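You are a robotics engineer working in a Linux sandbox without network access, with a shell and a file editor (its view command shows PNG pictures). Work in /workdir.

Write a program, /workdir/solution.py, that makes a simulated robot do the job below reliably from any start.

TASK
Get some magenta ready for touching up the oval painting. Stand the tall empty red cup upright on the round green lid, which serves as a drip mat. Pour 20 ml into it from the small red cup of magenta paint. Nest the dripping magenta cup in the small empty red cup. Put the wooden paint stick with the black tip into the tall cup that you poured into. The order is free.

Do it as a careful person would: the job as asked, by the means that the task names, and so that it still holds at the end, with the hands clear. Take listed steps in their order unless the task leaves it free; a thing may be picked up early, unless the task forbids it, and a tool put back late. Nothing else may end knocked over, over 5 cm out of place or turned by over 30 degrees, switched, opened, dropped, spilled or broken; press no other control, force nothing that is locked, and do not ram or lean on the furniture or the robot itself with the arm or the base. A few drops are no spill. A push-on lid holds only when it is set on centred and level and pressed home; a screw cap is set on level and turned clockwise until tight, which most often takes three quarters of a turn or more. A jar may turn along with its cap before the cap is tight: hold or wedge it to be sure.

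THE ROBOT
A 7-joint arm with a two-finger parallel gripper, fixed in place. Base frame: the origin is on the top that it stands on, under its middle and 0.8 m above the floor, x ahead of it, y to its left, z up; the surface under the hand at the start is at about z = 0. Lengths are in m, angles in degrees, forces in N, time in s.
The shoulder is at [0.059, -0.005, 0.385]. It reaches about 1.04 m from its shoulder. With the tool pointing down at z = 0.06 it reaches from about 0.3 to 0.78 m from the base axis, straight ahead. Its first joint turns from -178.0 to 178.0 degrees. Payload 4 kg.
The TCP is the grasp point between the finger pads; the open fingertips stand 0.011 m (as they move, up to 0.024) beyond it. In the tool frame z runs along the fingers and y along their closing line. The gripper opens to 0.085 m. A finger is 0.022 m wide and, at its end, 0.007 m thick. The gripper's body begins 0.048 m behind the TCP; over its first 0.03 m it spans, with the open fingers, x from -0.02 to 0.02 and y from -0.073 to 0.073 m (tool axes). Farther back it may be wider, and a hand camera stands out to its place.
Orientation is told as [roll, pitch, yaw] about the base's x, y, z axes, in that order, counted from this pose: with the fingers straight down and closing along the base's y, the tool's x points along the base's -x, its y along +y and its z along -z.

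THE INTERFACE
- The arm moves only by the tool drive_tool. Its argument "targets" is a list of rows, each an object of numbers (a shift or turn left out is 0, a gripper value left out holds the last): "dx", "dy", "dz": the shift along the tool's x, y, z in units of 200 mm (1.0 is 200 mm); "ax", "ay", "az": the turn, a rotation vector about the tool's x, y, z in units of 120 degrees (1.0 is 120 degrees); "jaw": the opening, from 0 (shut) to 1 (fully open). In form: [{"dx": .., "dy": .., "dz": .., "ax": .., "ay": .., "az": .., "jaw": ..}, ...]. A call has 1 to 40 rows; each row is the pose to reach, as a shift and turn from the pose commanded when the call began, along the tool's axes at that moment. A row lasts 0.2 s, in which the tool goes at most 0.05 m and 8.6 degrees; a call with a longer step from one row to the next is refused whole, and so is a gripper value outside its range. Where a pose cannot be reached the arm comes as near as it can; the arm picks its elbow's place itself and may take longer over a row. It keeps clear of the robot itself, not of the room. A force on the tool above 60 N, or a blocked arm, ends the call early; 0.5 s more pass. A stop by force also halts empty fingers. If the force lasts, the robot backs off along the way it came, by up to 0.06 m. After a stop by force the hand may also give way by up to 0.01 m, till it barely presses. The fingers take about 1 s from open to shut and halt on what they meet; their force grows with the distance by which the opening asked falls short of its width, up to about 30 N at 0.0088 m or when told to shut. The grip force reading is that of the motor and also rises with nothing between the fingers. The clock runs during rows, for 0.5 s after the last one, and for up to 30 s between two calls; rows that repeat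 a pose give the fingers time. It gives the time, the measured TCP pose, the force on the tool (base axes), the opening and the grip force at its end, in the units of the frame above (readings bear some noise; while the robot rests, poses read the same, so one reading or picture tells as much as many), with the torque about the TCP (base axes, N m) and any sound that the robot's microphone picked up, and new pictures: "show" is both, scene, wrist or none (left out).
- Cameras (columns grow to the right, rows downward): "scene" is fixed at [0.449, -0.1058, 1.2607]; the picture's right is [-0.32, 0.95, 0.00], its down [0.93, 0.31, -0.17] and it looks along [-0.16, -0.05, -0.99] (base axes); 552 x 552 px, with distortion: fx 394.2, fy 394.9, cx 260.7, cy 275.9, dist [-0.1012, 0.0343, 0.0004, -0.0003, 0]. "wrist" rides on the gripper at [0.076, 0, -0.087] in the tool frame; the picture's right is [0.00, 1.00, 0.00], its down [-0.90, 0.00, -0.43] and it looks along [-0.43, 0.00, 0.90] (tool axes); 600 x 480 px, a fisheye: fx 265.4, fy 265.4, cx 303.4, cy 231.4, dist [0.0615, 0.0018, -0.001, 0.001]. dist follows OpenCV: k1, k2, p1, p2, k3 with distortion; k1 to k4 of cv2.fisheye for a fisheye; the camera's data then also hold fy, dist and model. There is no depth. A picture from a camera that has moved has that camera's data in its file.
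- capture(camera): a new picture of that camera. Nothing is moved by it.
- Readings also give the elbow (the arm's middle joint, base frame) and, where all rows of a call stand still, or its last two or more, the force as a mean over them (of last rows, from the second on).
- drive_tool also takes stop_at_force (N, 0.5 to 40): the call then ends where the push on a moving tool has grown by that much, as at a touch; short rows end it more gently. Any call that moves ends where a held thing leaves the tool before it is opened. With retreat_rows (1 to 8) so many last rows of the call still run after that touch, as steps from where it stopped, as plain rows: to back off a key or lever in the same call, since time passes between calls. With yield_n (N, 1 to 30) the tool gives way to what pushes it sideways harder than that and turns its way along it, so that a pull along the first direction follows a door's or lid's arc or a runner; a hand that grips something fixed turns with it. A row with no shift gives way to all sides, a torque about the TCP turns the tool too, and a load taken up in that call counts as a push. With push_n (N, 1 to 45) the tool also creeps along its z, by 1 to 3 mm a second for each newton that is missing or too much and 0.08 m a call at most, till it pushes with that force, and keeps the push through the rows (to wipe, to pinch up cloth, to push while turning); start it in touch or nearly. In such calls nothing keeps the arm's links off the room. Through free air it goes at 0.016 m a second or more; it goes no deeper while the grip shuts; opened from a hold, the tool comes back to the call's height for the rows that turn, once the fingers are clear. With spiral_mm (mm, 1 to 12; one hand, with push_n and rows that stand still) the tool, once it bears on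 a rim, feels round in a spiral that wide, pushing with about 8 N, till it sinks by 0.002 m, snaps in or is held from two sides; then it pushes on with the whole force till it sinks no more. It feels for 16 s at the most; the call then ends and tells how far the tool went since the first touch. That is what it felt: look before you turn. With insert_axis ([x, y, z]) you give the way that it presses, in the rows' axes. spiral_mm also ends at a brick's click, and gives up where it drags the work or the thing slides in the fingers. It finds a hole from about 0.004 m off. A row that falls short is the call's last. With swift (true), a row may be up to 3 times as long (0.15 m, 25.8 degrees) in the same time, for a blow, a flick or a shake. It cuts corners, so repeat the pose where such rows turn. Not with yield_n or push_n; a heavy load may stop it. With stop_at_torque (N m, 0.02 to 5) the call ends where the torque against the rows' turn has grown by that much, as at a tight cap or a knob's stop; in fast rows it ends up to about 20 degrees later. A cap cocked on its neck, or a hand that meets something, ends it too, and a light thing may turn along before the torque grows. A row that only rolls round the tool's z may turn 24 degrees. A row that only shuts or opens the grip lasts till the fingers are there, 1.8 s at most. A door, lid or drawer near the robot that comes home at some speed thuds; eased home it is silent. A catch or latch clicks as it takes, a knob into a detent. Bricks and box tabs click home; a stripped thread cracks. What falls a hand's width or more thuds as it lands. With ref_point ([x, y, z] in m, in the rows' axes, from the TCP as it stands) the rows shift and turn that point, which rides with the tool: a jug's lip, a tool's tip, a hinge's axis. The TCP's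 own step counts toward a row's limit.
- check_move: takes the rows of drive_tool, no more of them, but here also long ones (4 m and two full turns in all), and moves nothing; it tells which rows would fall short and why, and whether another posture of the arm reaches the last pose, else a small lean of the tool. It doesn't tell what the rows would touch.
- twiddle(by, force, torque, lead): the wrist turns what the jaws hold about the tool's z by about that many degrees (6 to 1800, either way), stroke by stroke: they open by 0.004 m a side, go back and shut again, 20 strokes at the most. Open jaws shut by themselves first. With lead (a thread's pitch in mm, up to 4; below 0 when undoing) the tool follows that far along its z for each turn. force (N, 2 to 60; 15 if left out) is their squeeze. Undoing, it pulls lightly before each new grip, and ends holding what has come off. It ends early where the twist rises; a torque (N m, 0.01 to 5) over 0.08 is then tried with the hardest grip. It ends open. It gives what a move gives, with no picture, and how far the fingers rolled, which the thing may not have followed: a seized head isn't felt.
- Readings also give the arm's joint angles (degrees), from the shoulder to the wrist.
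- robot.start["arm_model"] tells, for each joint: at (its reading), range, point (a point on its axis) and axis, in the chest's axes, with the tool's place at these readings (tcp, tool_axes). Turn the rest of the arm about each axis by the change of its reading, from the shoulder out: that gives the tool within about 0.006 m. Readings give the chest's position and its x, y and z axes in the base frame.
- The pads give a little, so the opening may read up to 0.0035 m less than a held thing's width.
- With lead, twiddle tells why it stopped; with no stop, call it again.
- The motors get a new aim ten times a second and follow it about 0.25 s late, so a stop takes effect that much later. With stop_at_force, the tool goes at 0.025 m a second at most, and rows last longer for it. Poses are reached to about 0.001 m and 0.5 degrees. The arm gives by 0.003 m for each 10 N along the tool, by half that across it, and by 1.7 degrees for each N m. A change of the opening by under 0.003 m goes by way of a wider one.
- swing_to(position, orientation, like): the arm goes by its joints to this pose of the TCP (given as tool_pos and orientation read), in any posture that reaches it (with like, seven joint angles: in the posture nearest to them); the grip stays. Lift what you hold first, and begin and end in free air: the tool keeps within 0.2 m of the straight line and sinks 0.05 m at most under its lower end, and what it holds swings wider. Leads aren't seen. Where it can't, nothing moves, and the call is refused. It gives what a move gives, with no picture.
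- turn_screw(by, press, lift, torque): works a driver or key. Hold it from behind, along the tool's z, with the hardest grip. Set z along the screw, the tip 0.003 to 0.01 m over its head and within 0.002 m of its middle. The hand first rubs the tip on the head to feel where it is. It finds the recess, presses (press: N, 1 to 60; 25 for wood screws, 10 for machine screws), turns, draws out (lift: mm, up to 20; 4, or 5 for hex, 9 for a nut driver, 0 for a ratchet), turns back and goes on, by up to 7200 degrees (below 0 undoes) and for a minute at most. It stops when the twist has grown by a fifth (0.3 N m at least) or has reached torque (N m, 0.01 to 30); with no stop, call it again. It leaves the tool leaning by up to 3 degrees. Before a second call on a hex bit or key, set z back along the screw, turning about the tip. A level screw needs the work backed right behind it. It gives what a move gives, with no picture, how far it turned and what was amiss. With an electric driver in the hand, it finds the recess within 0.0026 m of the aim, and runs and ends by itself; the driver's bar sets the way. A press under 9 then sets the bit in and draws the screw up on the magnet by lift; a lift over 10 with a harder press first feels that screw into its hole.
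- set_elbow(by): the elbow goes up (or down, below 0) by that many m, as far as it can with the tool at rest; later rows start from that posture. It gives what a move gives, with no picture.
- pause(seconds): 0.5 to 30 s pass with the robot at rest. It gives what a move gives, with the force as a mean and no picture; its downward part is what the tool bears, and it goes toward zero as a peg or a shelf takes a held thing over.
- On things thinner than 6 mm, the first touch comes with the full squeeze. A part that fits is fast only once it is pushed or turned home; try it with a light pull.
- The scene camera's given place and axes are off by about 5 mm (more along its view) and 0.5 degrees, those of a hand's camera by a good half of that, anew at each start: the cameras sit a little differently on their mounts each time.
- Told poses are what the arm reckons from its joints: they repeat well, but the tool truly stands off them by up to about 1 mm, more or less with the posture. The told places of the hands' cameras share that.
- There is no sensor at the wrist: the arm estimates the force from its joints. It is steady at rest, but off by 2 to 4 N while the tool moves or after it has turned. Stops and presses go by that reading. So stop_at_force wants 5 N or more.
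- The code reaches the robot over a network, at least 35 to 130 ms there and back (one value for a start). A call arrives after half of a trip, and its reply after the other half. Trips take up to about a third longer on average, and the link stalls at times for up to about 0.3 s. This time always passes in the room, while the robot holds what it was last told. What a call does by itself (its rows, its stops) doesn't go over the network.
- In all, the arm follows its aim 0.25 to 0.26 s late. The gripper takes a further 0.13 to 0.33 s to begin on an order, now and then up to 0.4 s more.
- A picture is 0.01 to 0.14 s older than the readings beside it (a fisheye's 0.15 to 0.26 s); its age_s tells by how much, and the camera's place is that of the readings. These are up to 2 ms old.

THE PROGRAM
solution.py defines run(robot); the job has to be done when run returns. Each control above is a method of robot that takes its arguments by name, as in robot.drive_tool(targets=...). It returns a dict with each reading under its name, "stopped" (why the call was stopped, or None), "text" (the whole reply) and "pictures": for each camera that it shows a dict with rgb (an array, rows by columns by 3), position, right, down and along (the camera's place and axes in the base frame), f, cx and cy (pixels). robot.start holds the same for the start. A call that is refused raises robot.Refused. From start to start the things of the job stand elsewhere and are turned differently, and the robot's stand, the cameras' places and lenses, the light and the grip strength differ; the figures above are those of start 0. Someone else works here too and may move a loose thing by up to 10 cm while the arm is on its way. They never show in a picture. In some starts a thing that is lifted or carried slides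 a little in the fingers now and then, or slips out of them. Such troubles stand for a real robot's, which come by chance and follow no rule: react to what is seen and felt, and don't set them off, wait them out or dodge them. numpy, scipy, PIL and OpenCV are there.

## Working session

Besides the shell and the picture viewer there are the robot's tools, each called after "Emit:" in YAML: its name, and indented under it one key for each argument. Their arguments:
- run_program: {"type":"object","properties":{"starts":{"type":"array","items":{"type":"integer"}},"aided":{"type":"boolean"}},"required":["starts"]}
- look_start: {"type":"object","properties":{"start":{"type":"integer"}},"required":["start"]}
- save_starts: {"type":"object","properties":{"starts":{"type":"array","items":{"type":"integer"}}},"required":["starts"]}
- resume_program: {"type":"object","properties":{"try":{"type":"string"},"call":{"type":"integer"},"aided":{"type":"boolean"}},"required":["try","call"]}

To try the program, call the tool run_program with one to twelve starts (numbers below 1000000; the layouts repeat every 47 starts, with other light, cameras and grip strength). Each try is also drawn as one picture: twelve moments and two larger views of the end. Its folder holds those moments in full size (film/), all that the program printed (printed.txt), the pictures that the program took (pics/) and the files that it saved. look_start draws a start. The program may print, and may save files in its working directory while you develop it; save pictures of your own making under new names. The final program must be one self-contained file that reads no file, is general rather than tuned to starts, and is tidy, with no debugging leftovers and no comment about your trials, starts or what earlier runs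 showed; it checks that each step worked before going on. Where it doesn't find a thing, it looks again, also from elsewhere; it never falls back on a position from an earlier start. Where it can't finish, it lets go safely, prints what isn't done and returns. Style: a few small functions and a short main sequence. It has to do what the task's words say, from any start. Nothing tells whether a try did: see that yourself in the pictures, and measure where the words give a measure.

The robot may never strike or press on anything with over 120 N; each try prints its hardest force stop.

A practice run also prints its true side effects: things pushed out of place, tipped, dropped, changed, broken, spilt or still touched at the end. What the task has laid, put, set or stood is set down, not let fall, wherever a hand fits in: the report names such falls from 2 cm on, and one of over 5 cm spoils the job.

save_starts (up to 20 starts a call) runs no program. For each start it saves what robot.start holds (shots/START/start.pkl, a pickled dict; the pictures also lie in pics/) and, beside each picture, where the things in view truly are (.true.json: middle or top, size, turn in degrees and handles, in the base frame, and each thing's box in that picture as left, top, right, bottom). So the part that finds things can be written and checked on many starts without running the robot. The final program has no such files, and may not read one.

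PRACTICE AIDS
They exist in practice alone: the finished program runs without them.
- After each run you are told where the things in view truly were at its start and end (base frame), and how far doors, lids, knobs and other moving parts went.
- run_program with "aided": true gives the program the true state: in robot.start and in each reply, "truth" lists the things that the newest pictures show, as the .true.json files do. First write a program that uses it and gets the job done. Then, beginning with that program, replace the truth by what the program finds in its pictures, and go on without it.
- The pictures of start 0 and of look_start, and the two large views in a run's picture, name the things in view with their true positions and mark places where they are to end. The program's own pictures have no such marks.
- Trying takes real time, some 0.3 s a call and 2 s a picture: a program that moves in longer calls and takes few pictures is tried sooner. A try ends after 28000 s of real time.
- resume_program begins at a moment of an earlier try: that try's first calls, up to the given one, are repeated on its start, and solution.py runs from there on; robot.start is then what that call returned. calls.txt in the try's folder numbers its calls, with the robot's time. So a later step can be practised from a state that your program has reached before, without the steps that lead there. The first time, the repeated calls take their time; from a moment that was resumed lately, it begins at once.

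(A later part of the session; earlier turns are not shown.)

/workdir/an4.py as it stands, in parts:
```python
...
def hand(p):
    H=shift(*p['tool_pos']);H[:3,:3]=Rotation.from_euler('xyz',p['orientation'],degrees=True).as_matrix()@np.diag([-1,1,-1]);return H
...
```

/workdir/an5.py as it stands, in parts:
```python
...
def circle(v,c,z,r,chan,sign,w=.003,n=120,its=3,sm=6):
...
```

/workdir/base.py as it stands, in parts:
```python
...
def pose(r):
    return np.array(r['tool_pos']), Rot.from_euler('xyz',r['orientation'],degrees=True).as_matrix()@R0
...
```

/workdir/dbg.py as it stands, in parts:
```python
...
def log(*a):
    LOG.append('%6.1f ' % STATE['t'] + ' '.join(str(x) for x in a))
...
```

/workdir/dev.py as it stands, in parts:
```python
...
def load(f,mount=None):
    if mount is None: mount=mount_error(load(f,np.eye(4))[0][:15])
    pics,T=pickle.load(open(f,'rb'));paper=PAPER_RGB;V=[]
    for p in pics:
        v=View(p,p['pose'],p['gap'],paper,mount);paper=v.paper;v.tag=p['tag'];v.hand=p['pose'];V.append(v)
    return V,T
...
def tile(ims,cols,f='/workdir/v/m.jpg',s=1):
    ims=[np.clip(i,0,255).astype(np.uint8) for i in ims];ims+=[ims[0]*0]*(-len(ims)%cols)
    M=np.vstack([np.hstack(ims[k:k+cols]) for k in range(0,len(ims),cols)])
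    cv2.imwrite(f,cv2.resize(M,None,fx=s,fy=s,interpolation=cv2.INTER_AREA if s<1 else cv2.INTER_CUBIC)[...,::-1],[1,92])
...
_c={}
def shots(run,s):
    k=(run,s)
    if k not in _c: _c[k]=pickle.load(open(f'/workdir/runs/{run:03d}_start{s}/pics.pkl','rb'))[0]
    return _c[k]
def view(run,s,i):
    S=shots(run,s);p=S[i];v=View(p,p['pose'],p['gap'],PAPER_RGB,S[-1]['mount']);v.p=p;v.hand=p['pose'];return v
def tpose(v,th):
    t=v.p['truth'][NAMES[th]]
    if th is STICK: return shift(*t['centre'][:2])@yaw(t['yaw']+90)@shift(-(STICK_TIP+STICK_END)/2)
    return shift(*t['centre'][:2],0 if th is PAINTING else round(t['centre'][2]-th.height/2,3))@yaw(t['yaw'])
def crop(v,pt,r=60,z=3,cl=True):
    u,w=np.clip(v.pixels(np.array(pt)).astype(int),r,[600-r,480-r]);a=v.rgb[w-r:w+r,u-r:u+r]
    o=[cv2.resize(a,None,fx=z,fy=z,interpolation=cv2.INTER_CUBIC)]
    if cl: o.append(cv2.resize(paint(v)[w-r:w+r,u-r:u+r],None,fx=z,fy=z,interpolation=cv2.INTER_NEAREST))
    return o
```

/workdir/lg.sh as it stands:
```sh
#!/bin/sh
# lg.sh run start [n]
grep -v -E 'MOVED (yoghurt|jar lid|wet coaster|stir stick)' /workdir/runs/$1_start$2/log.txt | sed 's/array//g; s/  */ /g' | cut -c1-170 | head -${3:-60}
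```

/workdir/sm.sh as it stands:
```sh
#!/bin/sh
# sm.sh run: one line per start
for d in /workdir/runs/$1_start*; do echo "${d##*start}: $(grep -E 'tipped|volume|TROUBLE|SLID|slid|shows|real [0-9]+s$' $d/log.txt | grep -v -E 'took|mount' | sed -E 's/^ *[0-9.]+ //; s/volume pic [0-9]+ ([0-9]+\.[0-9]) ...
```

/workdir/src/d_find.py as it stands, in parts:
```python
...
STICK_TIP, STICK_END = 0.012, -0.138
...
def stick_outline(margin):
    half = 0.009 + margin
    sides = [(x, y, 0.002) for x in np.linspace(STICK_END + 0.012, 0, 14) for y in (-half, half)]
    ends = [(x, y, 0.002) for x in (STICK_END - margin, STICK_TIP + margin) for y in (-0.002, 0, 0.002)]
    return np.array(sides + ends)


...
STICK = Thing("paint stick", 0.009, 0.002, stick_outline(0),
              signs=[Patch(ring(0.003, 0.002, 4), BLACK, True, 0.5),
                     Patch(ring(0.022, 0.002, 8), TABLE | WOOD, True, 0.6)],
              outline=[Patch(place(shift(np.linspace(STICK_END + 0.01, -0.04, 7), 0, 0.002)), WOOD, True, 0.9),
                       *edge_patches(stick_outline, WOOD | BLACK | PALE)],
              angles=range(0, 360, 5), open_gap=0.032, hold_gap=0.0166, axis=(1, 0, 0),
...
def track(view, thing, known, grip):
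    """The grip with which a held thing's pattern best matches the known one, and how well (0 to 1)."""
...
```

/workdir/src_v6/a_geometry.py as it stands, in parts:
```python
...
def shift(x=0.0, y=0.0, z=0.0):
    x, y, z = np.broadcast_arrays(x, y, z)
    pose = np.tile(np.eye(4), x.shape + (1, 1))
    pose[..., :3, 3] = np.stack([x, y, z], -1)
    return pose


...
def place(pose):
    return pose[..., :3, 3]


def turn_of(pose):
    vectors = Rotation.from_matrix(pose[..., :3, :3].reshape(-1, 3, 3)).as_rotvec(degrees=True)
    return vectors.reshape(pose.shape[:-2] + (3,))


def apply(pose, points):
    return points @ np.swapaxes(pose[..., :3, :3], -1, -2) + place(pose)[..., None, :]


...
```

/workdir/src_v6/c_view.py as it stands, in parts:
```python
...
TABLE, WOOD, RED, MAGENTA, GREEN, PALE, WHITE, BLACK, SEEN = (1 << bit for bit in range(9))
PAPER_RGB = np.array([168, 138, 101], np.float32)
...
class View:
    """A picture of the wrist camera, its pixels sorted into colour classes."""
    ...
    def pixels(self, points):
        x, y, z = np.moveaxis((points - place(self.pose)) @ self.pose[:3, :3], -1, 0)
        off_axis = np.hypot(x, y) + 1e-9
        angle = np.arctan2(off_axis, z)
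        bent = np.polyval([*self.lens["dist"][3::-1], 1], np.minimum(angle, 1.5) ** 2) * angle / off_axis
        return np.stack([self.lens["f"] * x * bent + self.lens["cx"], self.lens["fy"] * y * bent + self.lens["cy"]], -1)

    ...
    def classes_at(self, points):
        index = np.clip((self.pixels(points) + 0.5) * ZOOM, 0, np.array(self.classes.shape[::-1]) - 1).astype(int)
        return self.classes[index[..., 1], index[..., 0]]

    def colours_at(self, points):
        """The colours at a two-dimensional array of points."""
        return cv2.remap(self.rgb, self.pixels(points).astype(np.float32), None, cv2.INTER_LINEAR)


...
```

```bash
cd /workdir; ./sm.sh 053 | cut -c1-200; for s in 29 91 92; do echo == $s; ./lg.sh 053 $s 200 | grep -E 'stick|TROUBLE|approach|stop|TEXT|released' | tail -n +8 | head -32; done
```

```text
29: tipped 60;vol 17.5;paint-SLID;stick shows False;approach TROUBLE the hand has no clear way there;grasp TROUBLE the hand has no clear way there;approach TROUBLE the hand has no clear way there;slid
30: tipped 61;vol 20.1;stick shows True;real 783s;
31: tipped 59;vol 17.6;stick shows True;real 807s;
33: !the tall cup is no longer where it was;tipped 60;vol 18.6;stick shows False;stick shows True;real 949s;
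34: tipped 61;vol 20.2;stick shows True;real 872s;
40: tipped 61;vol 21.5;approach TROUBLE the hand has no clear way there;grasp TROUBLE the hand has no clear way there;slid paint stick [-0.055  0.095  0.   ];stick shows True;real 881s;
42: !the tall cup is no longer where it was;tipped 60;vol 17.9;stick shows True;real 880s;
43: tipped 60;vol 18.6;stick shows True;real 815s;
82: slid green lid [-0.017 -0.01   0.   ];tipped 60;vol 18.2;stick shows True;real 826s;
91: tipped 60;vol 21.1;real 1665s;
92: tipped 61;vol 17.6;paint-SLID;stick shows False;approach TROUBLE the hand has no clear way there;grasp TROUBLE the hand has no clear way there;approach TROUBLE the hand has no clear way there;slid
93: tipped 60;vol 19.9;stick shows True;real 836s;
== 29
 223.8 stop: stopped in row 17: the force on the tool changed by as much as was ask [0.3886, -0.2123, 0.0783]
 229.0 released
 235.2 search paint stick pic 36 0.79 (([-1.3, 2. , -1. ]), 0)
 242.4 approach #0/8 cost 0.30 swivel 35 tilt 12 q [-59 51 -10 94 2 25 35] 
 242.4 confirm paint stick pic 37 True 0.97 (([ 0.7, 0.8, -1. ]), 0)
 244.2 confirm paint stick pic 38 True 0.99 (([ 0.6, 1.1, -1. ]), 0)
 249.7 stop: stopped in row 10: the force on the tool changed by as much as was ask [0.4416, -0.4324, 0.0249]
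 255.3 took paint stick 0.018 4.3 real 29s
 258.2 hold paint stick pic 40 gap 0.018 track 0.96 [-0.6 -0.4 0.6] [-1.3 1. -0. ] err (([ 0.5, 1.6, -1. ]), 1) nom 1 
 265.0 approach #0/156 cost 0.15 swivel 58 tilt -51 q [-60 13 -10 110 24 66 60] 
 265.0 hold paint stick pic 41 gap 0.0185 track 0.48 [-16.5 0.9 -7.3] [ -2.6 -22.8 0.2] err (([28.9, 14.5, 4. ]), 32) nom 11 SLID
 280.4 approach #0/134 cost 0.17 swivel -70 tilt -74 q [-58 37 22 83 -37 67 -74] 
 280.4 hold paint stick pic 42 gap 0.0185 track 0.50 [ 0.5 3.7 -3.2] [-3. -0.7 0.5] err (([-26.7, -14.3, 2.8]), 32) nom 11 
 295.4 MOVED paint stick [0.309, -0.394, 0.084] -> [0.294, -0.481, 0.001] tilt 180
 295.4 released
 304.6 stick shows False
 310.1 search paint stick pic 46 0.08 (([30. , 19.6, -1. ]), 180)
 343.0 search paint stick pic 56 0.28 (([27. , 37.7, -1. ]), 180)
 356.6 search paint stick pic 58 0.04 (([-11.7, 58.1, -1. ]), 180)
 390.1 search paint stick pic 68 0.38 (([184.2, 555.1, -1. ]), 180)
 407.4 search paint stick pic 70 0.57 (([146. , 612.4, -1. ]), 180)
 410.9 approach TROUBLE the hand has no clear way there
 410.9 grasp TROUBLE the hand has no clear way there
 414.7 approach TROUBLE the hand has no clear way there
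 414.7 slide TROUBLE the hand has no clear way there
 428.5 search paint stick pic 72 0.48 (([188.3, 546.8, -1. ]), 180)
 433.4 approach TROUBLE the hand has no clear way there
 433.4 grasp TROUBLE the hand has no clear way there
 437.1 approach TROUBLE the hand has no clear way there
 437.1 slide TROUBLE the hand has no clear way there
 450.7 search paint stick pic 74 0.40 (([147.4, 614.8, -1. ]), 180)
 485.7 search paint stick pic 84 0.18 (([157.5, 697.2, -1. ]), 180)
== 91
 245.8 stop: stopped in row 17: the force on the tool changed by as much as was ask [0.4344, -0.3988, 0.0785]
 251.1 released
 261.0 search paint stick pic 36 0.31 (([ 56.6, 508.8, -1. ]), 0)
 297.3 search paint stick pic 46 0.28 (([ 52. , 583.2, -1. ]), 0)
 313.3 search paint stick pic 48 0.27 (([ 40.7, 589.8, -1. ]), 0)
 351.9 search paint stick pic 58 0.36 (([ 62.7, 575. , -1. ]), 0)
 370.8 search paint stick pic 60 0.29 (([ 67.9, 575.6, -1. ]), 0)
 383.9 search paint stick pic 62 0.31 (([ 38.5, 554.6, -1. ]), 0)
 420.4 search paint stick pic 72 0.30 (([-355.8, 1062.3, -1. ]), 0)
 442.6 search paint stick pic 74 0.17 (([-355.5, 1057.3, -1. ]), 0)
 483.4 search paint stick pic 84 0.32 (([ 65.7, 576. , -1. ]), 0)
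 502.3 search paint stick pic 86 0.41 (([ 6.1, 568. , -1. ]), 0)
 514.9 search paint stick pic 88 0.31 (([ 55.7, 510. , -1. ]), 0)
 551.2 search paint stick pic 98 0.27 (([-664.7, 962.7, -1. ]), 0)
 574.6 search paint stick pic 100 0.14 (([-658.7, 965.8, -1. ]), 0)
 616.8 search paint stick pic 110 0.27 (([ 69.4, 614.3, -1. ]), 0)
 636.0 search paint stick pic 112 0.40 (([ 79. , 491.6, -1. ]), 0)
 649.6 search paint stick pic 114 0.35 (([ 3.1, 552.1, -1. ]), 0)
 685.9 search paint stick pic 124 0.31 (([-357.9, 1060.9, -1. ]), 0)
 707.3 search paint stick pic 126 0.09 (([-588. , 1041.2, -1. ]), 0)
 748.3 search paint stick pic 136 0.34 (([ 65.4, 575.5, -1. ]), 0)
 767.8 search paint stick pic 138 0.37 (([ -8.9, 582.3, -1. ]), 0)
 780.6 search paint stick pic 140 0.39 (([ -9.3, 581.8, -1. ]), 0)
 816.8 search paint stick pic 150 0.27 (([ 65.1, 575.3, -1. ]), 0)
 832.7 search paint stick pic 152 0.30 (([ 43.6, 590.2, -1. ]), 0)
 870.8 search paint stick pic 162 0.32 (([ 62.4, 574.7, -1. ]), 0)
 889.5 search paint stick pic 164 0.31 (([ -7.8, 562.8, -1. ]), 0)
== 92
 246.7 stop: stopped in row 18: the force on the tool changed by as much as was ask [0.4712, -0.3247, 0.0758]
 252.1 released
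 260.4 search paint stick pic 36 0.88 (([-0.3, 0.9, -1. ]), 0)
 268.1 approach #0/4 cost 0.30 swivel 11 tilt 12 q [-53 46 -2 106 -4 16 15] 
 268.1 confirm paint stick pic 37 True 0.99 (([-1.1, 1.3, -1. ]), 0)
 270.0 confirm paint stick pic 38 True 1.00 (([-1.4, 1. , -1. ]), 0)
 275.8 stop: stopped in row 10: the force on the tool changed by as much as was ask [0.3917, -0.4062, 0.0249]
 280.1 took paint stick 0.0185 5.9 real 34s
 283.3 hold paint stick pic 40 gap 0.0185 track 0.93 [ 0.3 1.5 -0.1] [ 2. -0.4 0.2] err (([-1.4, 1.8, -1.3]), 1) nom 2 
 291.0 approach #0/118 cost 0.15 swivel -33 tilt -52 q [-30 19 16 118 -26 58 -40] 
 291.0 hold paint stick pic 41 gap 0.0185 track 0.51 [-12.2 -3.3 -2.3] [ 2.7 -27.8 -2.8] err (([-12.1, -25.6, 14.4]), 32) nom 7 SLID
 296.5 approach #0/64 cost 0.16 swivel -43 tilt -80 q [-31 18 22 117 -34 54 -60] 
 296.5 hold paint stick pic 42 gap 0.0185 track 0.52 [-0.3 -2.6 0.1] [ 1.5 0.4 -0.1] err (([-25.9, -12.9, 13.8]), 32) nom 7 
 312.6 released
 321.7 stick shows False
 329.1 search paint stick pic 46 0.12 (([-106.7, 7.4, -2. ]), 4)
 365.6 search paint stick pic 56 0.37 (([139.2, 229.3, -2. ]), 4)
 381.6 search paint stick pic 58 0.45 (([131.5, 234.2, -2. ]), 4)
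 385.5 approach TROUBLE the hand has no clear way there
 385.5 grasp TROUBLE the hand has no clear way there
 389.3 approach TROUBLE the hand has no clear way there
 389.3 slide TROUBLE the hand has no clear way there
 404.4 search paint stick pic 60 0.42 (([129.7, 234. , -2. ]), 4)
 443.4 search paint stick pic 70 0.31 (([-585.4, 164.3, -2. ]), 4)
 456.5 search paint stick pic 71 0.00 -
 494.1 search paint stick pic 81 0.21 (([177.6, 277.3, -2. ]), 4)
 506.4 search paint stick pic 82 0.00 -
 536.4 search paint stick pic 84 0.21 (([-444.4, 22. , -2. ]), 4)
 580.6 search paint stick pic 94 0.27 (([-258.2, 738.5, -2. ]), 4)
 601.8 search paint stick pic 96 0.07 (([-490.7, 705.8, -2. ]), 4)
 645.5 search paint stick pic 106 0.22 (([164. , 307.1, -2. ]), 4)
 669.0 search paint stick pic 108 0.11 (([-491.2, 718.7, -2. ]), 4)
```

```bash
cd /workdir && cat > t45.py <<'EOF'
exec(open('dev.py').read())
ims=[]
for a in sys.argv[1:]:
    run,s,*I=map(int,a.split(','))
    for i in I:
        v=view(run,s,i); t=v.p['truth'].get('paint stick') or shots(run,s)[-1]['truth']['paint stick']; ims+=crop(v,t['centre'],r=75,z=2); print(a,i,t['centre'],t['tilt'],v.paper)
tile(ims,6)
EOF
python3 t45.py 53,91,1,2,8,38,39,45 53,29,45,46,55 53,92,45,46,55
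```

```text
53,91,1,2,8,38,39,45 1 [0.347, -0.359, 0.001] 0 [248.389 202.86  146.512]
53,91,1,2,8,38,39,45 2 [0.347, -0.359, 0.001] 0 [250.155 206.96  149.895]
53,91,1,2,8,38,39,45 8 [0.347, -0.359, 0.001] 0 [253.465 210.411 152.774]
53,91,1,2,8,38,39,45 38 [0.347, -0.359, 0.001] 0 [249.955 204.415 147.997]
53,91,1,2,8,38,39,45 39 [0.347, -0.359, 0.001] 0 [249.028 206.234 149.216]
53,91,1,2,8,38,39,45 45 [0.347, -0.359, 0.001] 0 [249.309 202.351 146.683]
53,29,45,46,55 45 [0.294, -0.481, 0.001] 180 [180.056 142.926 101.308]
53,29,45,46,55 46 [0.294, -0.481, 0.001] 180 [174.194 139.156 100.536]
53,29,45,46,55 55 [0.294, -0.481, 0.001] 180 [177.225 141.321 101.621]
53,92,45,46,55 45 [0.252, -0.04, 0.002] 4 [177.944 152.187 115.665]
53,92,45,46,55 46 [0.252, -0.04, 0.002] 4 [175.666 149.674 115.461]
53,92,45,46,55 55 [0.252, -0.04, 0.002] 4 [166.609 139.913 106.702]
```

View /workdir/v/m.jpg

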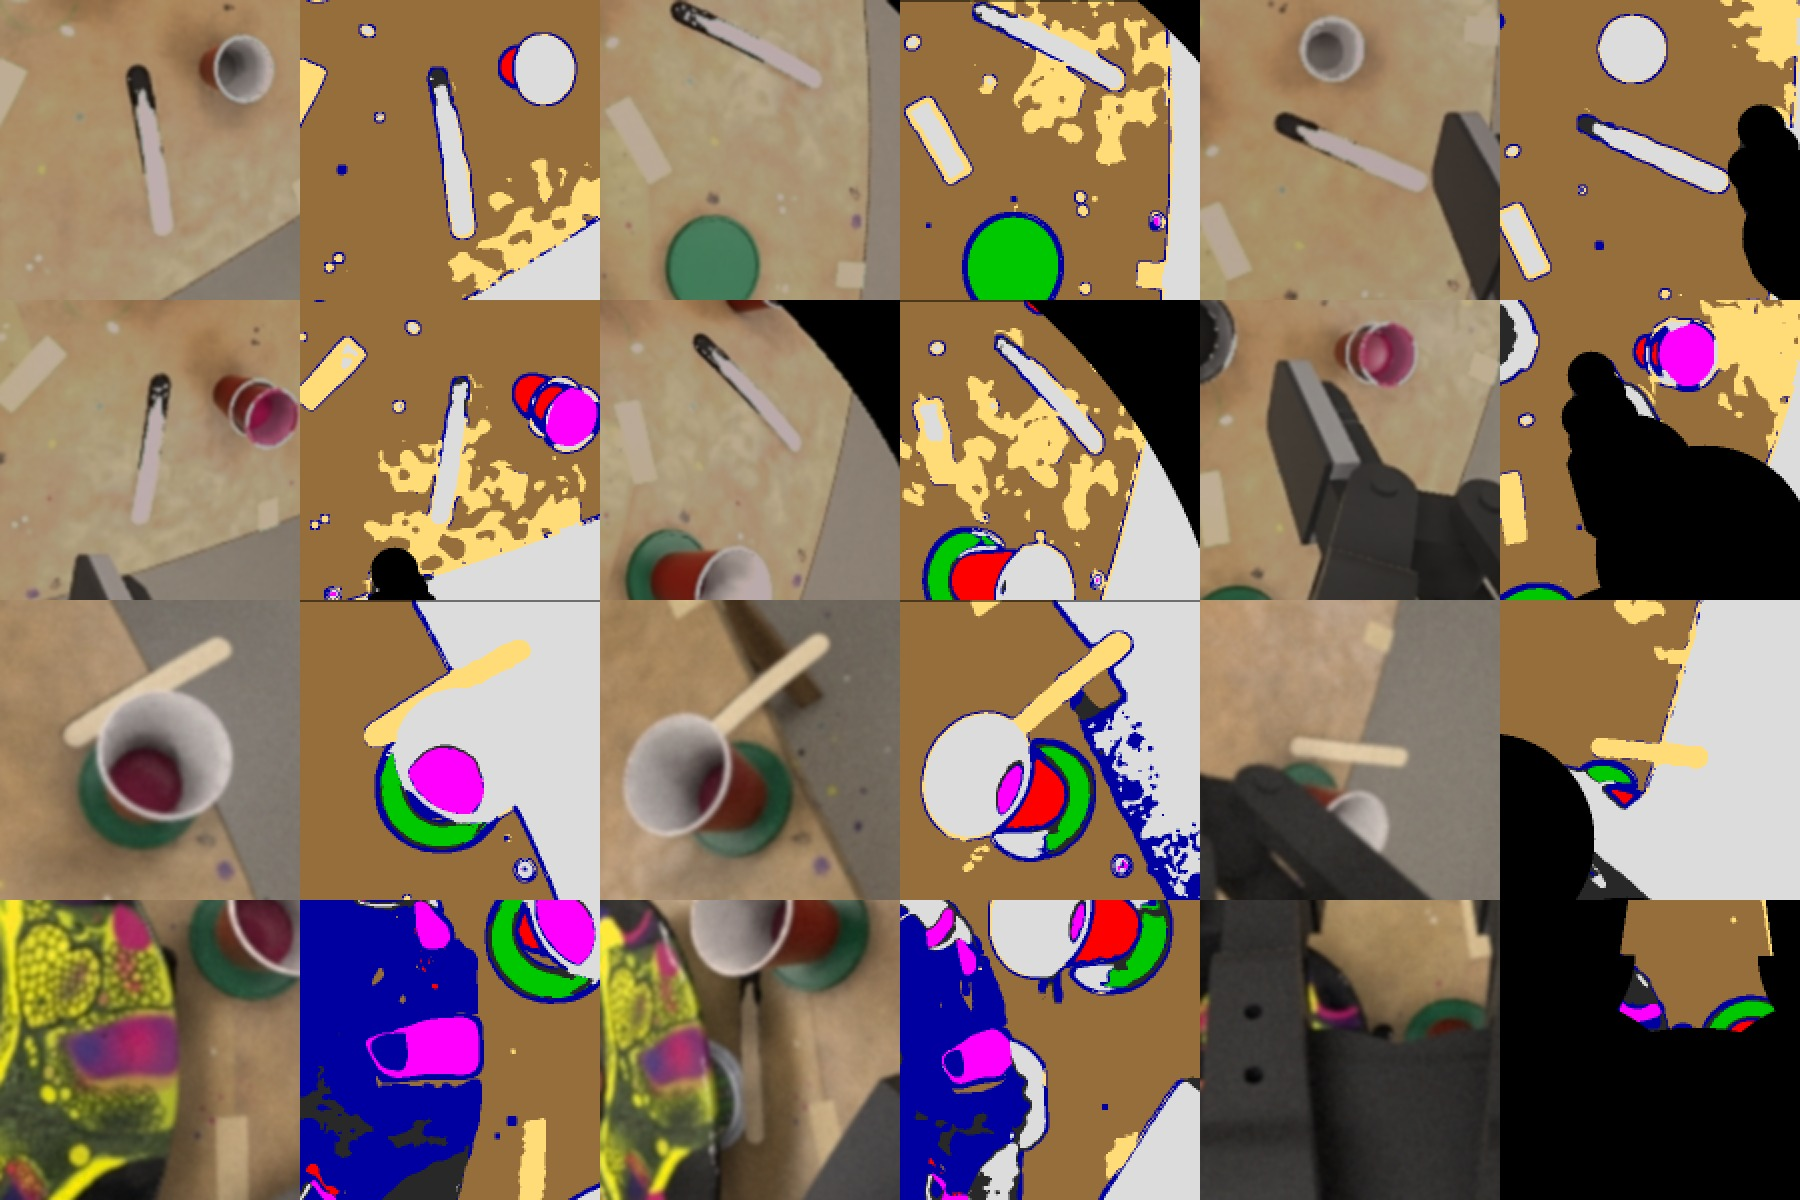

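```bash
cd /workdir && cat t36.py; cat > t46.py <<'EOF'
exec(open('dev.py').read())
import re
# cache stick pictures: survey (0-9), locate, confirm
for d in sorted(glob.glob('runs/04[79]_start*')+glob.glob('runs/05[03]_start*')):
    run,s=int(d[5:8]),int(d.split('start')[1]); S=shots(run,s)
    A=[];B=[];P=[]
    for i in range(10):
        p=S[i]
        if 'paint stick' not in S[9]['truth']: continue
        v=view(run,s,i); v.p=S[9]; pose=tpose(v,STICK)
        ax=apply(pose,place(shift(np.linspace(STICK_END + 0.01, -0.04, 7), 0, 0.002)))
        if not (v.classes_at(ax)&SEEN>0).all() or norm(place(v.pose)-ax[3])>.5: continue
        out=np.concatenate([ax+0.018*pose[:3,1],ax-0.018*pose[:3,1]])
        a=v.colours_at(ax[None])[0];b=v.colours_at(out[None])[0]
        A.append(np.median(a,0));B.append(np.median(b,0));P.append(v.paper)
    if A: A=np.array(A);B=np.array(B); print(run,s,'paper',np.mean(P,0).round(),'stick',A.mean(0).round(),'bg',B.mean(0).round(),'blue ratio',(A[:,2]/B[:,2]).round(2))
    _c.clear()
EOF
python3 t46.py
```

```text
exec(open('dev.py').read())
D={}
for d in sorted(glob.glob(sys.argv[1])): D[int(d.split('start')[1])]=int(d[5:8])
things=[t for t in NAMES if t.name.split()[-1] in sys.argv[3] or t.name.split()[0] in sys.argv[3]] if len(sys.argv)>3 else [TALL,PAINT,SPARE,LID,STICK]
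for s,run in list(D.items())[int(sys.argv[2])::2]:
    V=[view(run,s,i) for i in range(10)]
    C=Clutter(V); spots=table_grid(.008).reshape(-1,3); spots=spots[C.on_table(spots)]
    S=shots(run,s); pa=S[10]['poses']['painting']; v=view(run,s,9); o=[]
    for th in things:
        T=tpose(v,th)
        sp=spots if th is not SPARE else spots[norm(spots-place(tpose(v,TALL)),axis=1)>.046]
        p,sc=search(V,th,sp,pa,th.flank)
        q,sq=search(V,th,sp[norm(sp-place(T),axis=1)>.04],pa,th.flank)
        o.append('%s %.2f/%.2f %.0f'%(th.name[:3],sc,sq,1e3*norm(place(p)-place(T)) if p is not None else -1))
    print(s,' | '.join(o),flush=True); _c.clear()
47 10 paper [182. 157. 118.] stick [233. 212. 176.] bg [178. 144. 105.] blue ratio [1.69 1.66]
47 13 paper [166. 137. 103.] stick [228. 209. 174.] bg [173. 144. 105.] blue ratio [1.7  1.62]
47 14 paper [190. 163. 123.] stick [220. 204. 173.] bg [168. 138. 104.] blue ratio [1.67]
47 16 paper [175. 147. 108.] stick [236. 211. 175.] bg [176. 144. 106.] blue ratio [1.7  1.51 1.75]
47 26 paper [144. 122.  93.] stick [226. 203. 167.] bg [173. 147. 120.] blue ratio [1.39]
47 38 paper [153. 126.  92.] stick [234. 210. 176.] bg [170. 139. 105.] blue ratio [1.59 1.77]
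47 39 paper [144. 120.  89.] stick [225. 202. 170.] bg [167. 140. 109.] blue ratio [1.57]
47 63 paper [153. 130.  98.] stick [238. 213. 176.] bg [176. 143. 106.] blue ratio [1.69 1.55 1.73]
47 79 paper [186. 153. 115.] stick [225. 205. 174.] bg [168. 139. 114.] blue ratio [1.54 1.49]
47 83 paper [193. 163. 124.] stick [224. 205. 170.] bg [170. 138.  99.] blue ratio [1.68 1.75]
47 84 paper [177. 147. 107.] stick [236. 215. 181.] bg [179. 148. 113.] blue ratio [1.63 1.58]
49 11 paper [176. 149. 111.] stick [220. 195. 161.] bg [166. 136.  96.] blue ratio [1.7  1.63]
49 12 paper [169. 134.  96.] stick [228. 206. 171.] bg [171. 142. 104.] blue ratio [1.64]
49 18 paper [160. 134.  98.] stick [234. 211. 177.] bg [176. 143. 107.] blue ratio [1.57 1.74]
49 38 paper [153. 126.  92.] stick [235. 211. 177.] bg [170. 139. 105.] blue ratio [1.59 1.78]
49 4 paper [177. 145. 105.] stick [219. 201. 167.] bg [171. 136.  95.] blue ratio [1.76]
49 7 paper [204. 167. 119.] stick [230. 209. 180.] bg [179. 149. 115.] blue ratio [1.54 1.58]
50 15 paper [175. 144. 106.] stick [229. 206. 172.] bg [166. 136. 102.] blue ratio [1.58 1.79]
50 19 paper [144. 125.  96.] stick [229. 205. 172.] bg [171. 139. 102.] blue ratio [1.68]
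50 27 paper [174. 140.  98.] stick [236. 213. 179.] bg [177. 147. 112.] blue ratio [1.61 1.59]
50 28 paper [193. 165. 126.] stick [230. 209. 174.] bg [173. 143. 110.] blue ratio [1.59]
50 3 paper [151. 131.  99.] stick [238. 213. 177.] bg [171. 140. 104.] blue ratio [1.65 1.76]
50 47 paper [212. 176. 127.] stick [219. 199. 174.] bg [176. 144. 105.] blue ratio [1.65 1.69 1.63]
50 54 paper [173. 148. 111.] stick [238. 214. 180.] bg [179. 150. 115.] blue ratio [1.55 1.57]
50 9 paper [173. 151. 115.] stick [240. 216. 181.] bg [174. 146. 110.] blue ratio [1.64 1.65]
53 29 paper [177. 141. 100.] stick [230. 209. 174.] bg [171. 139. 100.] blue ratio [1.74]
53 31 paper [192. 154. 113.] stick [227. 206. 173.] bg [173. 139. 102.] blue ratio [1.7]
53 33 paper [172. 144. 106.] stick [227. 206. 172.] bg [171. 137.  98.] blue ratio [1.75]
53 42 paper [142. 113.  81.] stick [236. 212. 178.] bg [166. 139. 105.] blue ratio [1.69]
53 43 paper [177. 150. 111.] stick [229. 207. 173.] bg [168. 139. 106.] blue ratio [1.63]
53 91 paper [251. 207. 150.] stick [187. 170. 171.] bg [170. 143. 108.] blue ratio [1.54 1.65]
53 92 paper [167. 140. 106.] stick [234. 210. 175.] bg [172. 141. 103.] blue ratio [1.69]
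53 93 paper [166. 140. 106.] stick [235. 211. 176.] bg [174. 139. 103.] blue ratio [1.68 1.76]
```

```bash
cd /workdir && cat > t47.py <<'EOF'
exec(open('dev.py').read())
ims=[]
for a in sys.argv[1:]:
    run,s,*I=map(int,a.split(','))
    g=shots(run,s)[I[0]]['grip']
    for i in I:
        v=view(run,s,i); im=np.clip(v.rgb,0,255).astype(np.uint8); im=cv2.resize(im,None,fx=2,fy=2,interpolation=cv2.INTER_CUBIC)
        for p in (2*v.pixels(apply(v.hand@inv(g),stick_outline(0.002)))).astype(int): cv2.circle(im,tuple(p.tolist()),1,(0,255,255),-1)
        ims.append(im[0:900,400:800])
tile(ims,6,s=.75)
EOF
python3 t47.py 53,29,39,40,41 53,92,39,40,41 50,24,52,53,54 50,20,39,40,41
```

```text
(no output)
```

View /workdir/v/m.jpg

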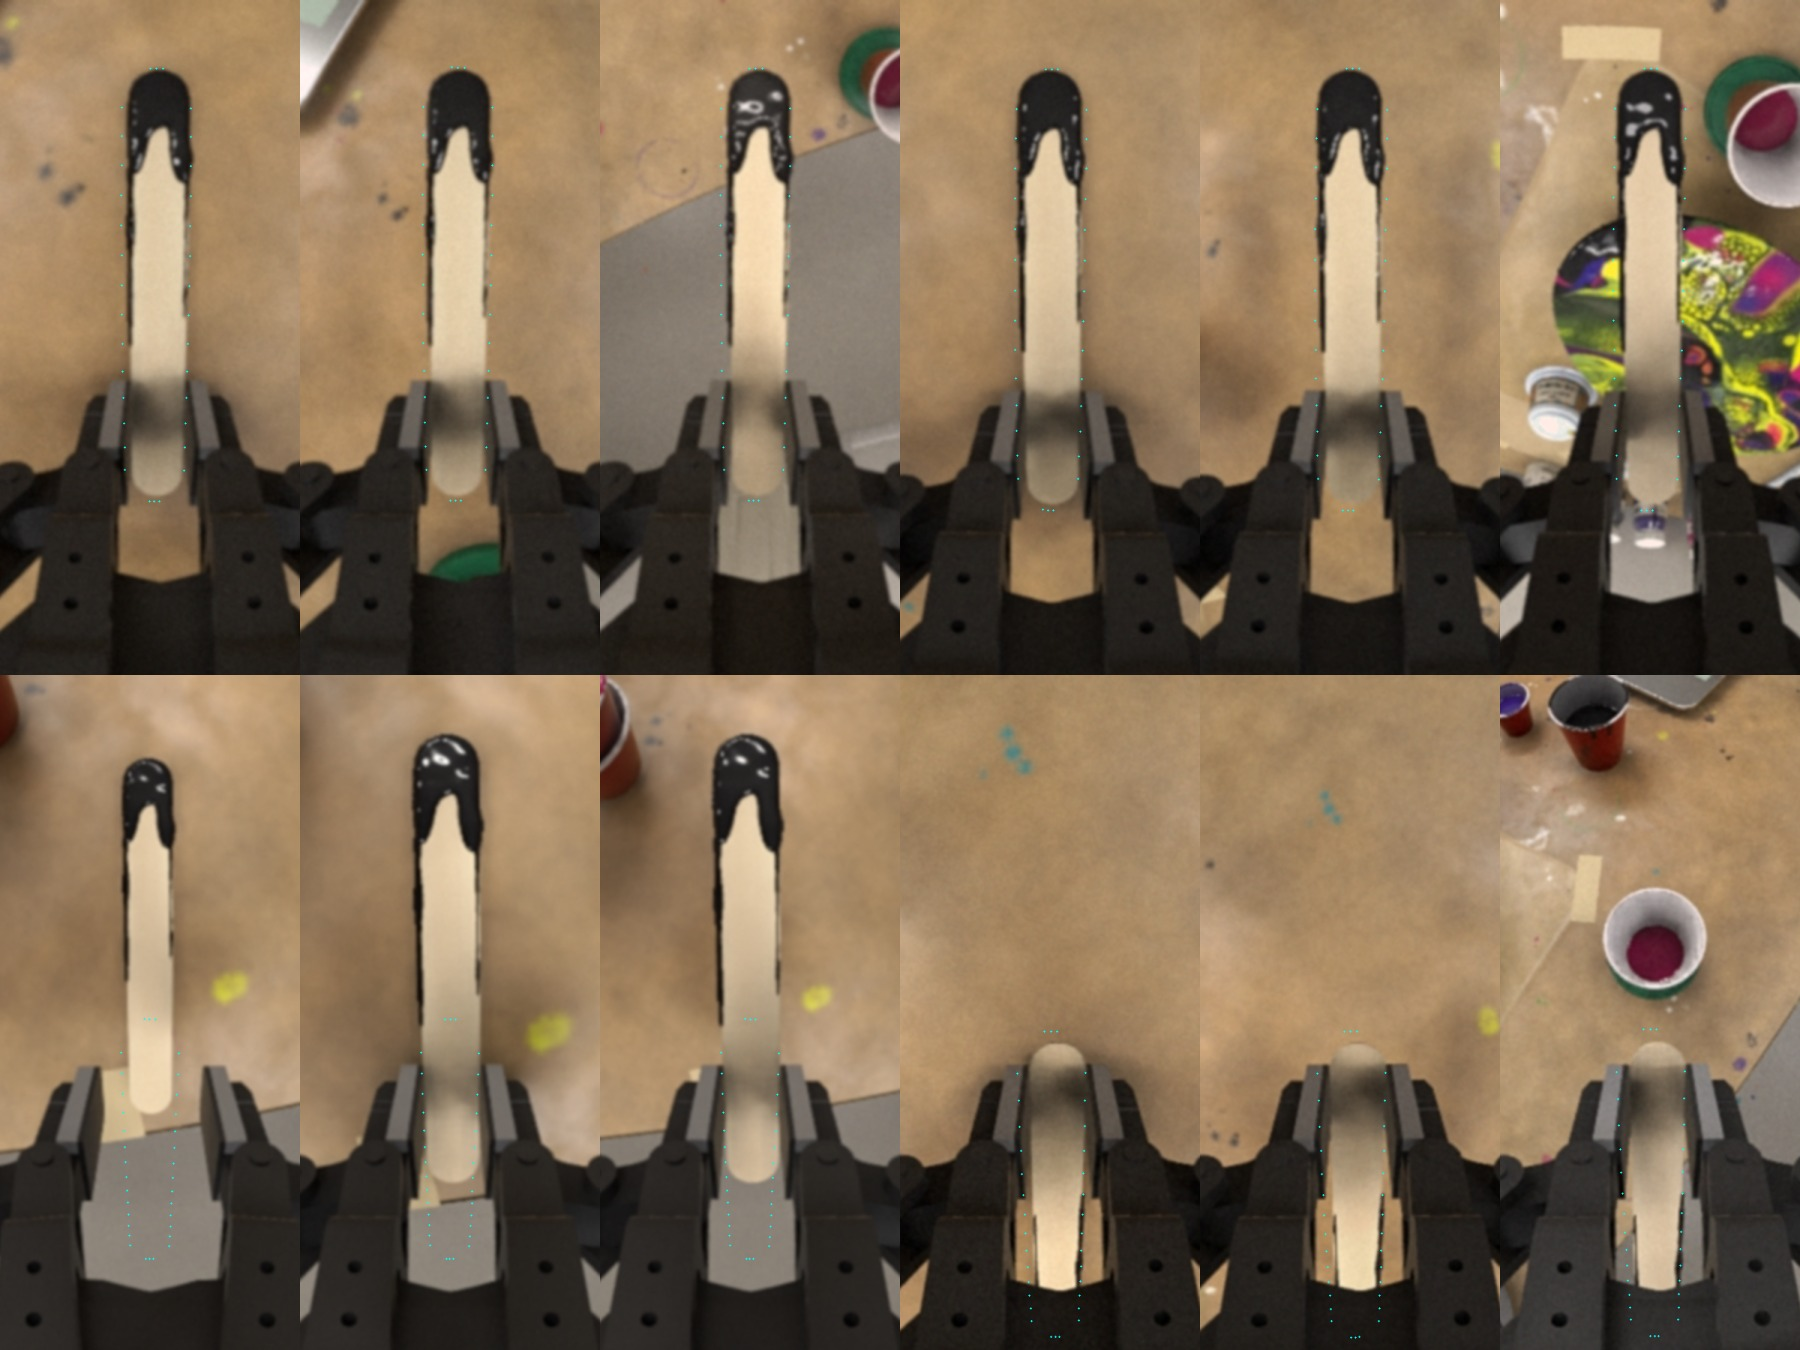

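```bash
cd /workdir && cat > t48.py <<'EOF'
exec(open('dev.py').read())
import re
GL=int(sys.argv[1])
def pattern(view, thing, poses):
    points = apply(poses, thing.marks.reshape(-1, 3))
    green = np.log(view.colours_at(points)[..., 1] + 20).reshape(-1, *thing.marks.shape[:2])
    green = ndimage.grey_opening(green,(1,GL,GL))
    changes = np.diff(green, axis=1)
    changes = (changes / np.sqrt(np.square(changes).sum(axis=1, keepdims=True) + float(sys.argv[2]))).reshape(len(poses), -1)
    return changes / norm(changes, axis=1, keepdims=True).clip(min=2)
STICK.firmness=0.008
cases=[]
if not os.path.exists('stickholds.pkl'):
  for d in sorted(glob.glob('runs/04[79]_start*')+glob.glob('runs/05[03]_start*')):
    run,s=int(d[5:8]),int(d.split('start')[1]); S=shots(run,s); first=None
    for i,p in enumerate(S):
        if p['held']=='paint stick':
            if first is None: first=i
            else: cases.append((run,s,i,S[first],p,S[-1]['mount']))
        else: first=None
    _c.clear()
  pickle.dump(cases,open('stickholds.pkl','wb'))
cases=pickle.load(open('stickholds.pkl','rb'))
for run,s,i,a,b,m in cases:
    va,vb=[View(p,p['pose'],p['gap'],PAPER_RGB,m) for p in (a,b)]
    g=a['grip']; 
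    if g[1,1]>.5: continue
    known=pattern(va,STICK,(va.hand@inv(g))[None])[0]
    g2,sc=track(vb,STICK,known,g); ch=g@inv(g2)
    tl=lambda g:np.degrees(np.arccos(min((vb.hand@inv(g))[2,2],1)))
    print(run,s,i,'%.2f'%sc,np.round(place(ch)*1e3),np.round(turn_of(ch)),'true',b['truth']['paint stick']['tilt'],'nom %.0f new %.0f'%(tl(g),tl(g2)),b['gap'])
EOF
python3 t48.py 5 0.3 > o1.txt; python3 t48.py 4 0.02 > o2.txt; paste o1.txt <(cut -d' ' -f4- o2.txt) | sed 's/  */ /g'
```

```text
47 10 42 1.00 [ 0. -0. -0.] [ 0. -0. 0.] true 1 nom 0 new 0 0.0184	1.00 [ 0. -0. -0.] [-0. -0. 0.] true 1 nom 0 new 0 0.0184
47 10 43 0.98 [-1. 0. -1.] [-0. 0. 0.] true 5 nom 5 new 5 0.0184	0.98 [-1. 0. -1.] [-0. 0. 0.] true 5 nom 5 new 5 0.0184
47 14 40 0.98 [-0. 0. -0.] [0. 0. 0.] true 0 nom 0 new 0 0.0183	0.98 [-0. 0. -0.] [0. 0. 0.] true 0 nom 0 new 0 0.0183
47 14 41 0.78 [ 0. -0. -0.] [ 0. -0. -0.] true 35 nom 35 new 35 0.0183	0.77 [ 1. -0. -1.] [ 0. -0. -0.] true 35 nom 35 new 35 0.0183
47 16 61 1.00 [-0. 0. 0.] [ 0. 0. -0.] true 0 nom 0 new 0 0.0185	0.99 [-0. 0. -0.] [ 0. 0. -0.] true 0 nom 0 new 0 0.0185
47 16 62 0.99 [-1. 0. -0.] [-0. -0. 0.] true 5 nom 5 new 5 0.0185	0.99 [-1. 0. -0.] [ 0. -0. -0.] true 5 nom 5 new 5 0.0185
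47 26 52 0.98 [-0. 0. 0.] [-0. -0. -0.] true 0 nom 0 new 0 0.0184	0.98 [-0. 0. -0.] [-0. -0. -0.] true 0 nom 0 new 0 0.0184
47 26 53 0.81 [-3. -0. -5.] [0. 1. 0.] true 43 nom 35 new 36 0.0181	0.90 [ -1. 1. -15.] [0. 8. 1.] true 43 nom 35 new 43 0.0181
47 26 54 0.89 [ -3. 0. -18.] [ 3. 10. 0.] true 46 nom 35 new 46 0.0181	0.90 [ -3. 0. -18.] [ 2. 11. 0.] true 46 nom 35 new 46 0.0181
47 39 52 0.98 [ 0. -0. -1.] [-0. 0. -0.] true 0 nom 0 new 0 0.0185	0.97 [ 0. -0. -1.] [-0. 0. -0.] true 0 nom 0 new 0 0.0185
47 39 53 0.83 [ 1. 0. -1.] [ 0. 0. -0.] true 50 nom 50 new 50 0.0185	0.78 [-0. 0. 1.] [ 0. 0. -0.] true 50 nom 50 new 50 0.0185
47 63 56 0.99 [-1. 0. 0.] [-0. 0. -0.] true 0 nom 0 new 0 0.0184	0.99 [-1. 0. -0.] [ 0. 0. -0.] true 0 nom 0 new 0 0.0184
47 63 57 0.98 [-0. 0. 0.] [-0. 0. 0.] true 5 nom 5 new 5 0.0184	0.98 [-0. 0. 0.] [0. 0. 0.] true 5 nom 5 new 5 0.0184
47 83 53 0.98 [-0. 0. 0.] [-0. -0. 0.] true 0 nom 0 new 0 0.0184	0.99 [-0. 0. -0.] [ 0. -0. 0.] true 0 nom 0 new 0 0.0184
47 83 54 0.96 [ 1. 1. -1.] [ 0. -0. 0.] true 35 nom 35 new 35 0.0184	0.96 [ 1. 1. -1.] [-0. -0. 0.] true 35 nom 35 new 35 0.0184
49 1 42 0.99 [-0. 0. 0.] [-0. 0. 0.] true 1 nom 0 new 0 0.018	0.97 [-0. 0. 1.] [ 0. -0. -0.] true 1 nom 0 new 0 0.018
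49 1 43 0.93 [-2. -1. -2.] [ 0. 0. -0.] true 35 nom 32 new 32 0.018	0.89 [-2. -1. -1.] [ 0. -0. -1.] true 35 nom 32 new 31 0.018
49 1 44 0.85 [-1. -0. -3.] [-0. 0. 0.] true 35 nom 32 new 32 0.0185	0.86 [-1. -0. -4.] [-0. 0. 0.] true 35 nom 32 new 32 0.0185
49 11 44 1.00 [0. 1. 1.] [-0. -0. 0.] true 1 nom 1 new 1 0.0184	1.00 [0. 1. 0.] [ 0. -0. -0.] true 1 nom 1 new 1 0.0184
49 11 45 0.99 [ 0. -0. -0.] [-0. -0. -0.] true 0 nom 0 new 0 0.0184	0.98 [ 0. -0. -0.] [-0. -0. 0.] true 0 nom 0 new 0 0.0184
49 12 40 0.98 [-0. -0. 0.] [ 0. 0. -0.] true 1 nom 1 new 1 0.0183	0.98 [-0. -0. -1.] [ 0. 0. -0.] true 1 nom 1 new 1 0.0183
49 12 41 0.91 [-0. -0. 1.] [-0. -0. 0.] true 32 nom 32 new 32 0.018	0.88 [-0. -0. 1.] [-0. -0. 0.] true 32 nom 32 new 32 0.018
49 17 46 0.97 [-0. 0. 1.] [0. 0. 0.] true 1 nom 1 new 1 0.0185	0.97 [-0. 0. 1.] [0. 0. 0.] true 1 nom 1 new 1 0.0185
49 17 47 0.76 [-3. -3. -5.] [ 0. 2. -1.] true 40 nom 32 new 34 0.018	0.86 [ -3. -2. -10.] [-1. 7. -0.] true 40 nom 32 new 39 0.018
49 17 48 0.81 [-2. -1. -5.] [ 0. 1. -1.] true 40 nom 33 new 33 0.018	0.79 [-3. -1. -5.] [ 0. 1. -1.] true 40 nom 33 new 33 0.018
49 4 44 0.97 [ 1. 0. -2.] [-0. 0. -0.] true 0 nom 0 new 0 0.0179	0.97 [ 1. 0. -3.] [-0. 0. -0.] true 0 nom 0 new 0 0.0179
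49 4 45 0.83 [ 0. 0. -3.] [-0. 0. -0.] true 32 nom 32 new 33 0.0179	0.80 [-0. 0. -0.] [-0. -0. 0.] true 32 nom 32 new 32 0.0179
49 6 40 0.99 [ 0. -0. 0.] [ 0. 0. -0.] true 0 nom 0 new 0 0.018	0.99 [ 0. -0. 0.] [-0. -0. -0.] true 0 nom 0 new 0 0.018
49 6 41 0.99 [0. 0. 0.] [ 0. 0. -0.] true 7 nom 7 new 7 0.018	0.99 [ 0. 0. -0.] [-0. 0. -0.] true 7 nom 7 new 7 0.018
50 15 44 0.99 [-0. -0. 2.] [-0. 0. 0.] true 0 nom 0 new 0 0.0184	0.98 [-0. -0. 1.] [-0. 0. -0.] true 0 nom 0 new 0 0.0184
50 15 45 0.93 [ 1. -1. -2.] [ 0. -0. -0.] true 32 nom 32 new 32 0.0184	0.84 [ 0. -1. 2.] [ 0. -0. 0.] true 32 nom 32 new 32 0.0184
50 21 40 0.99 [-0. 0. 0.] [-0. -0. 0.] true 1 nom 0 new 0 0.0185	0.99 [-0. 0. 0.] [-0. -0. 0.] true 1 nom 0 new 0 0.0185
50 21 41 0.98 [-1. 0. 0.] [-0. 0. 0.] true 8 nom 8 new 8 0.0185	0.97 [-1. 0. 0.] [0. 0. 0.] true 8 nom 8 new 8 0.0185
50 24 54 0.98 [-0. -0. 1.] [-0. -0. -0.] true 1 nom 0 new 0 0.0185	0.98 [-0. 0. 1.] [-0. -0. 0.] true 1 nom 0 new 0 0.0185
50 24 55 0.85 [-4. -2. -4.] [-0. 1. -1.] true 40 nom 32 new 33 0.0181	0.79 [-4. -2. -5.] [ 0. 1. -1.] true 40 nom 32 new 33 0.0181
50 24 56 0.85 [-5. -2. -7.] [ 0. 1. -1.] true 43 nom 32 new 34 0.0181	0.88 [ -4. -2. -18.] [ 1. 10. -1.] true 43 nom 32 new 42 0.0181
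50 28 40 0.98 [ 1. 0. -3.] [-0. 0. 0.] true 1 nom 0 new 0 0.0185	0.98 [ 1. 0. -2.] [-0. 0. 0.] true 1 nom 0 new 0 0.0185
50 28 41 0.84 [ 0. -0. -1.] [-0. 0. 1.] true 32 nom 32 new 32 0.0185	0.83 [ 0. -0. -2.] [-0. 0. 1.] true 32 nom 32 new 32 0.0185
50 3 47 0.94 [ 0. -0. -0.] [ 0. 0. -0.] true 2 nom 0 new 1 0.0184	0.90 [ 1. -0. -2.] [ 0. 0. -0.] true 2 nom 0 new 1 0.0184
50 3 48 0.81 [ 1. -0. 0.] [-0. -0. 0.] true 32 nom 33 new 33 0.0184	0.78 [-0. -0. 5.] [-0. -0. -0.] true 32 nom 33 new 32 0.0184
50 3 49 0.82 [ 1. -0. 1.] [-0. -0. 0.] true 32 nom 32 new 32 0.0184	0.77 [1. 0. 1.] [0. 0. 0.] true 32 nom 32 new 32 0.0184
53 29 40 0.97 [-0. 0. -0.] [ 0. -0. -0.] true 1 nom 1 new 1 0.018	0.96 [-0. 0. -0.] [ 0. -0. -0.] true 1 nom 1 new 1 0.018
53 29 41 0.67 [ 0. -0. -1.] [ 0. 0. -0.] true 32 nom 32 new 32 0.0185	0.60 [ 1. -0. -4.] [-0. 1. 0.] true 32 nom 32 new 33 0.0185
53 29 42 0.78 [ 0. -0. -5.] [ 0. 0. -0.] true 32 nom 32 new 32 0.0185	0.71 [-1. 1. -2.] [-0. 0. 1.] true 32 nom 32 new 32 0.0185
53 31 40 0.97 [-0. 0. 2.] [-0. -0. -0.] true 0 nom 1 new 0 0.018	0.97 [-0. 0. 1.] [-0. -0. 0.] true 0 nom 1 new 0 0.018
53 31 41 0.87 [ 1. 1. -0.] [0. 0. 0.] true 32 nom 33 new 33 0.0184	0.83 [ 1. 1. -2.] [ 0. 0. -1.] true 32 nom 33 new 33 0.0184
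53 33 46 0.99 [-0. -0. -0.] [ 0. 0. -0.] true 0 nom 0 new 0 0.018	0.99 [-0. -0. -0.] [ 0. -0. 0.] true 0 nom 0 new 0 0.018
53 33 47 0.81 [0. 0. 0.] [-0. 0. -0.] true 14 nom 8 new 8 0.018	0.79 [ 1. -0. -0.] [-0. 0. 0.] true 14 nom 8 new 8 0.018
53 33 55 0.99 [-0. -0. 0.] [-0. 0. 0.] true 0 nom 1 new 1 0.018	0.99 [-0. -0. 0.] [0. 0. 0.] true 0 nom 1 new 1 0.018
53 33 56 0.78 [-3. -0. -6.] [-0. 1. 0.] true 39 nom 31 new 33 0.018	0.85 [ -1. -0. -17.] [ 3. 9. -1.] true 39 nom 31 new 41 0.018
53 34 40 0.99 [-0. 0. -0.] [-0. -0. -0.] true 0 nom 0 new 0 0.0184	0.99 [-0. 0. -0.] [-0. -0. -0.] true 0 nom 0 new 0 0.0184
53 34 41 0.95 [-0. -1. -6.] [ 0. 0. -0.] true 35 nom 32 new 32 0.0184	0.94 [-1. -1. -6.] [-0. 0. 0.] true 35 nom 32 new 32 0.0184
53 40 44 1.00 [-0. -0. -0.] [ 0. 0. -0.] true 0 nom 0 new 0 0.0184	1.00 [-0. -0. 0.] [-0. -0. -0.] true 0 nom 0 new 0 0.0184
53 40 45 0.94 [-0. -2. -4.] [ 0. 0. -1.] true 5 nom 0 new 0 0.0184	0.93 [-0. -2. -4.] [-0. 1. -0.] true 5 nom 0 new 0 0.0184
53 42 46 0.96 [ 0. 0. -1.] [ 0. 0. -0.] true 0 nom 0 new 0 0.0185	0.97 [ 0. 0. -2.] [0. 0. 0.] true 0 nom 0 new 0 0.0185
53 42 47 0.76 [-2. 2. -6.] [0. 1. 0.] true 39 nom 32 new 33 0.018	0.75 [-2. 2. -7.] [-0. 1. 1.] true 39 nom 32 new 33 0.018
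53 43 40 0.98 [ 0. -0. 1.] [-0. -0. 0.] true 0 nom 0 new 0 0.0185	0.98 [ 0. -0. 0.] [-0. 0. 0.] true 0 nom 0 new 0 0.0185
53 43 41 0.81 [ 1. 0. -4.] [-0. 0. -0.] true 32 nom 32 new 32 0.0185	0.79 [ 1. 0. -3.] [ 0. 0. -0.] true 32 nom 32 new 32 0.0185
53 92 40 0.97 [-0. 0. -0.] [ 0. 0. -0.] true 1 nom 0 new 0 0.0185	0.97 [-0. 0. 1.] [ 0. 0. -0.] true 1 nom 0 new 0 0.0185
53 92 41 0.80 [ 0. -0. -1.] [ 0. 0. -0.] true 32 nom 32 new 33 0.0185	0.75 [ 1. -0. -3.] [ 0. 0. -0.] true 32 nom 32 new 33 0.0185
53 92 42 0.90 [-1. -0. 3.] [-0. 0. 0.] true 32 nom 32 new 32 0.0185	0.89 [-1. -0. 4.] [-0. -0. 0.] true 32 nom 32 new 32 0.0185
53 93 39 0.98 [-0. 0. 1.] [ 0. -0. 0.] true 0 nom 0 new 0 0.0184	0.96 [-0. 0. 0.] [0. 0. 0.] true 0 nom 0 new 0 0.0184
53 93 40 0.80 [-0. 1. -1.] [ 0. -0. -0.] true 32 nom 32 new 32 0.018	0.78 [-0. 1. -1.] [ 0. -0. -0.] true 32 nom 32 new 32 0.018
```

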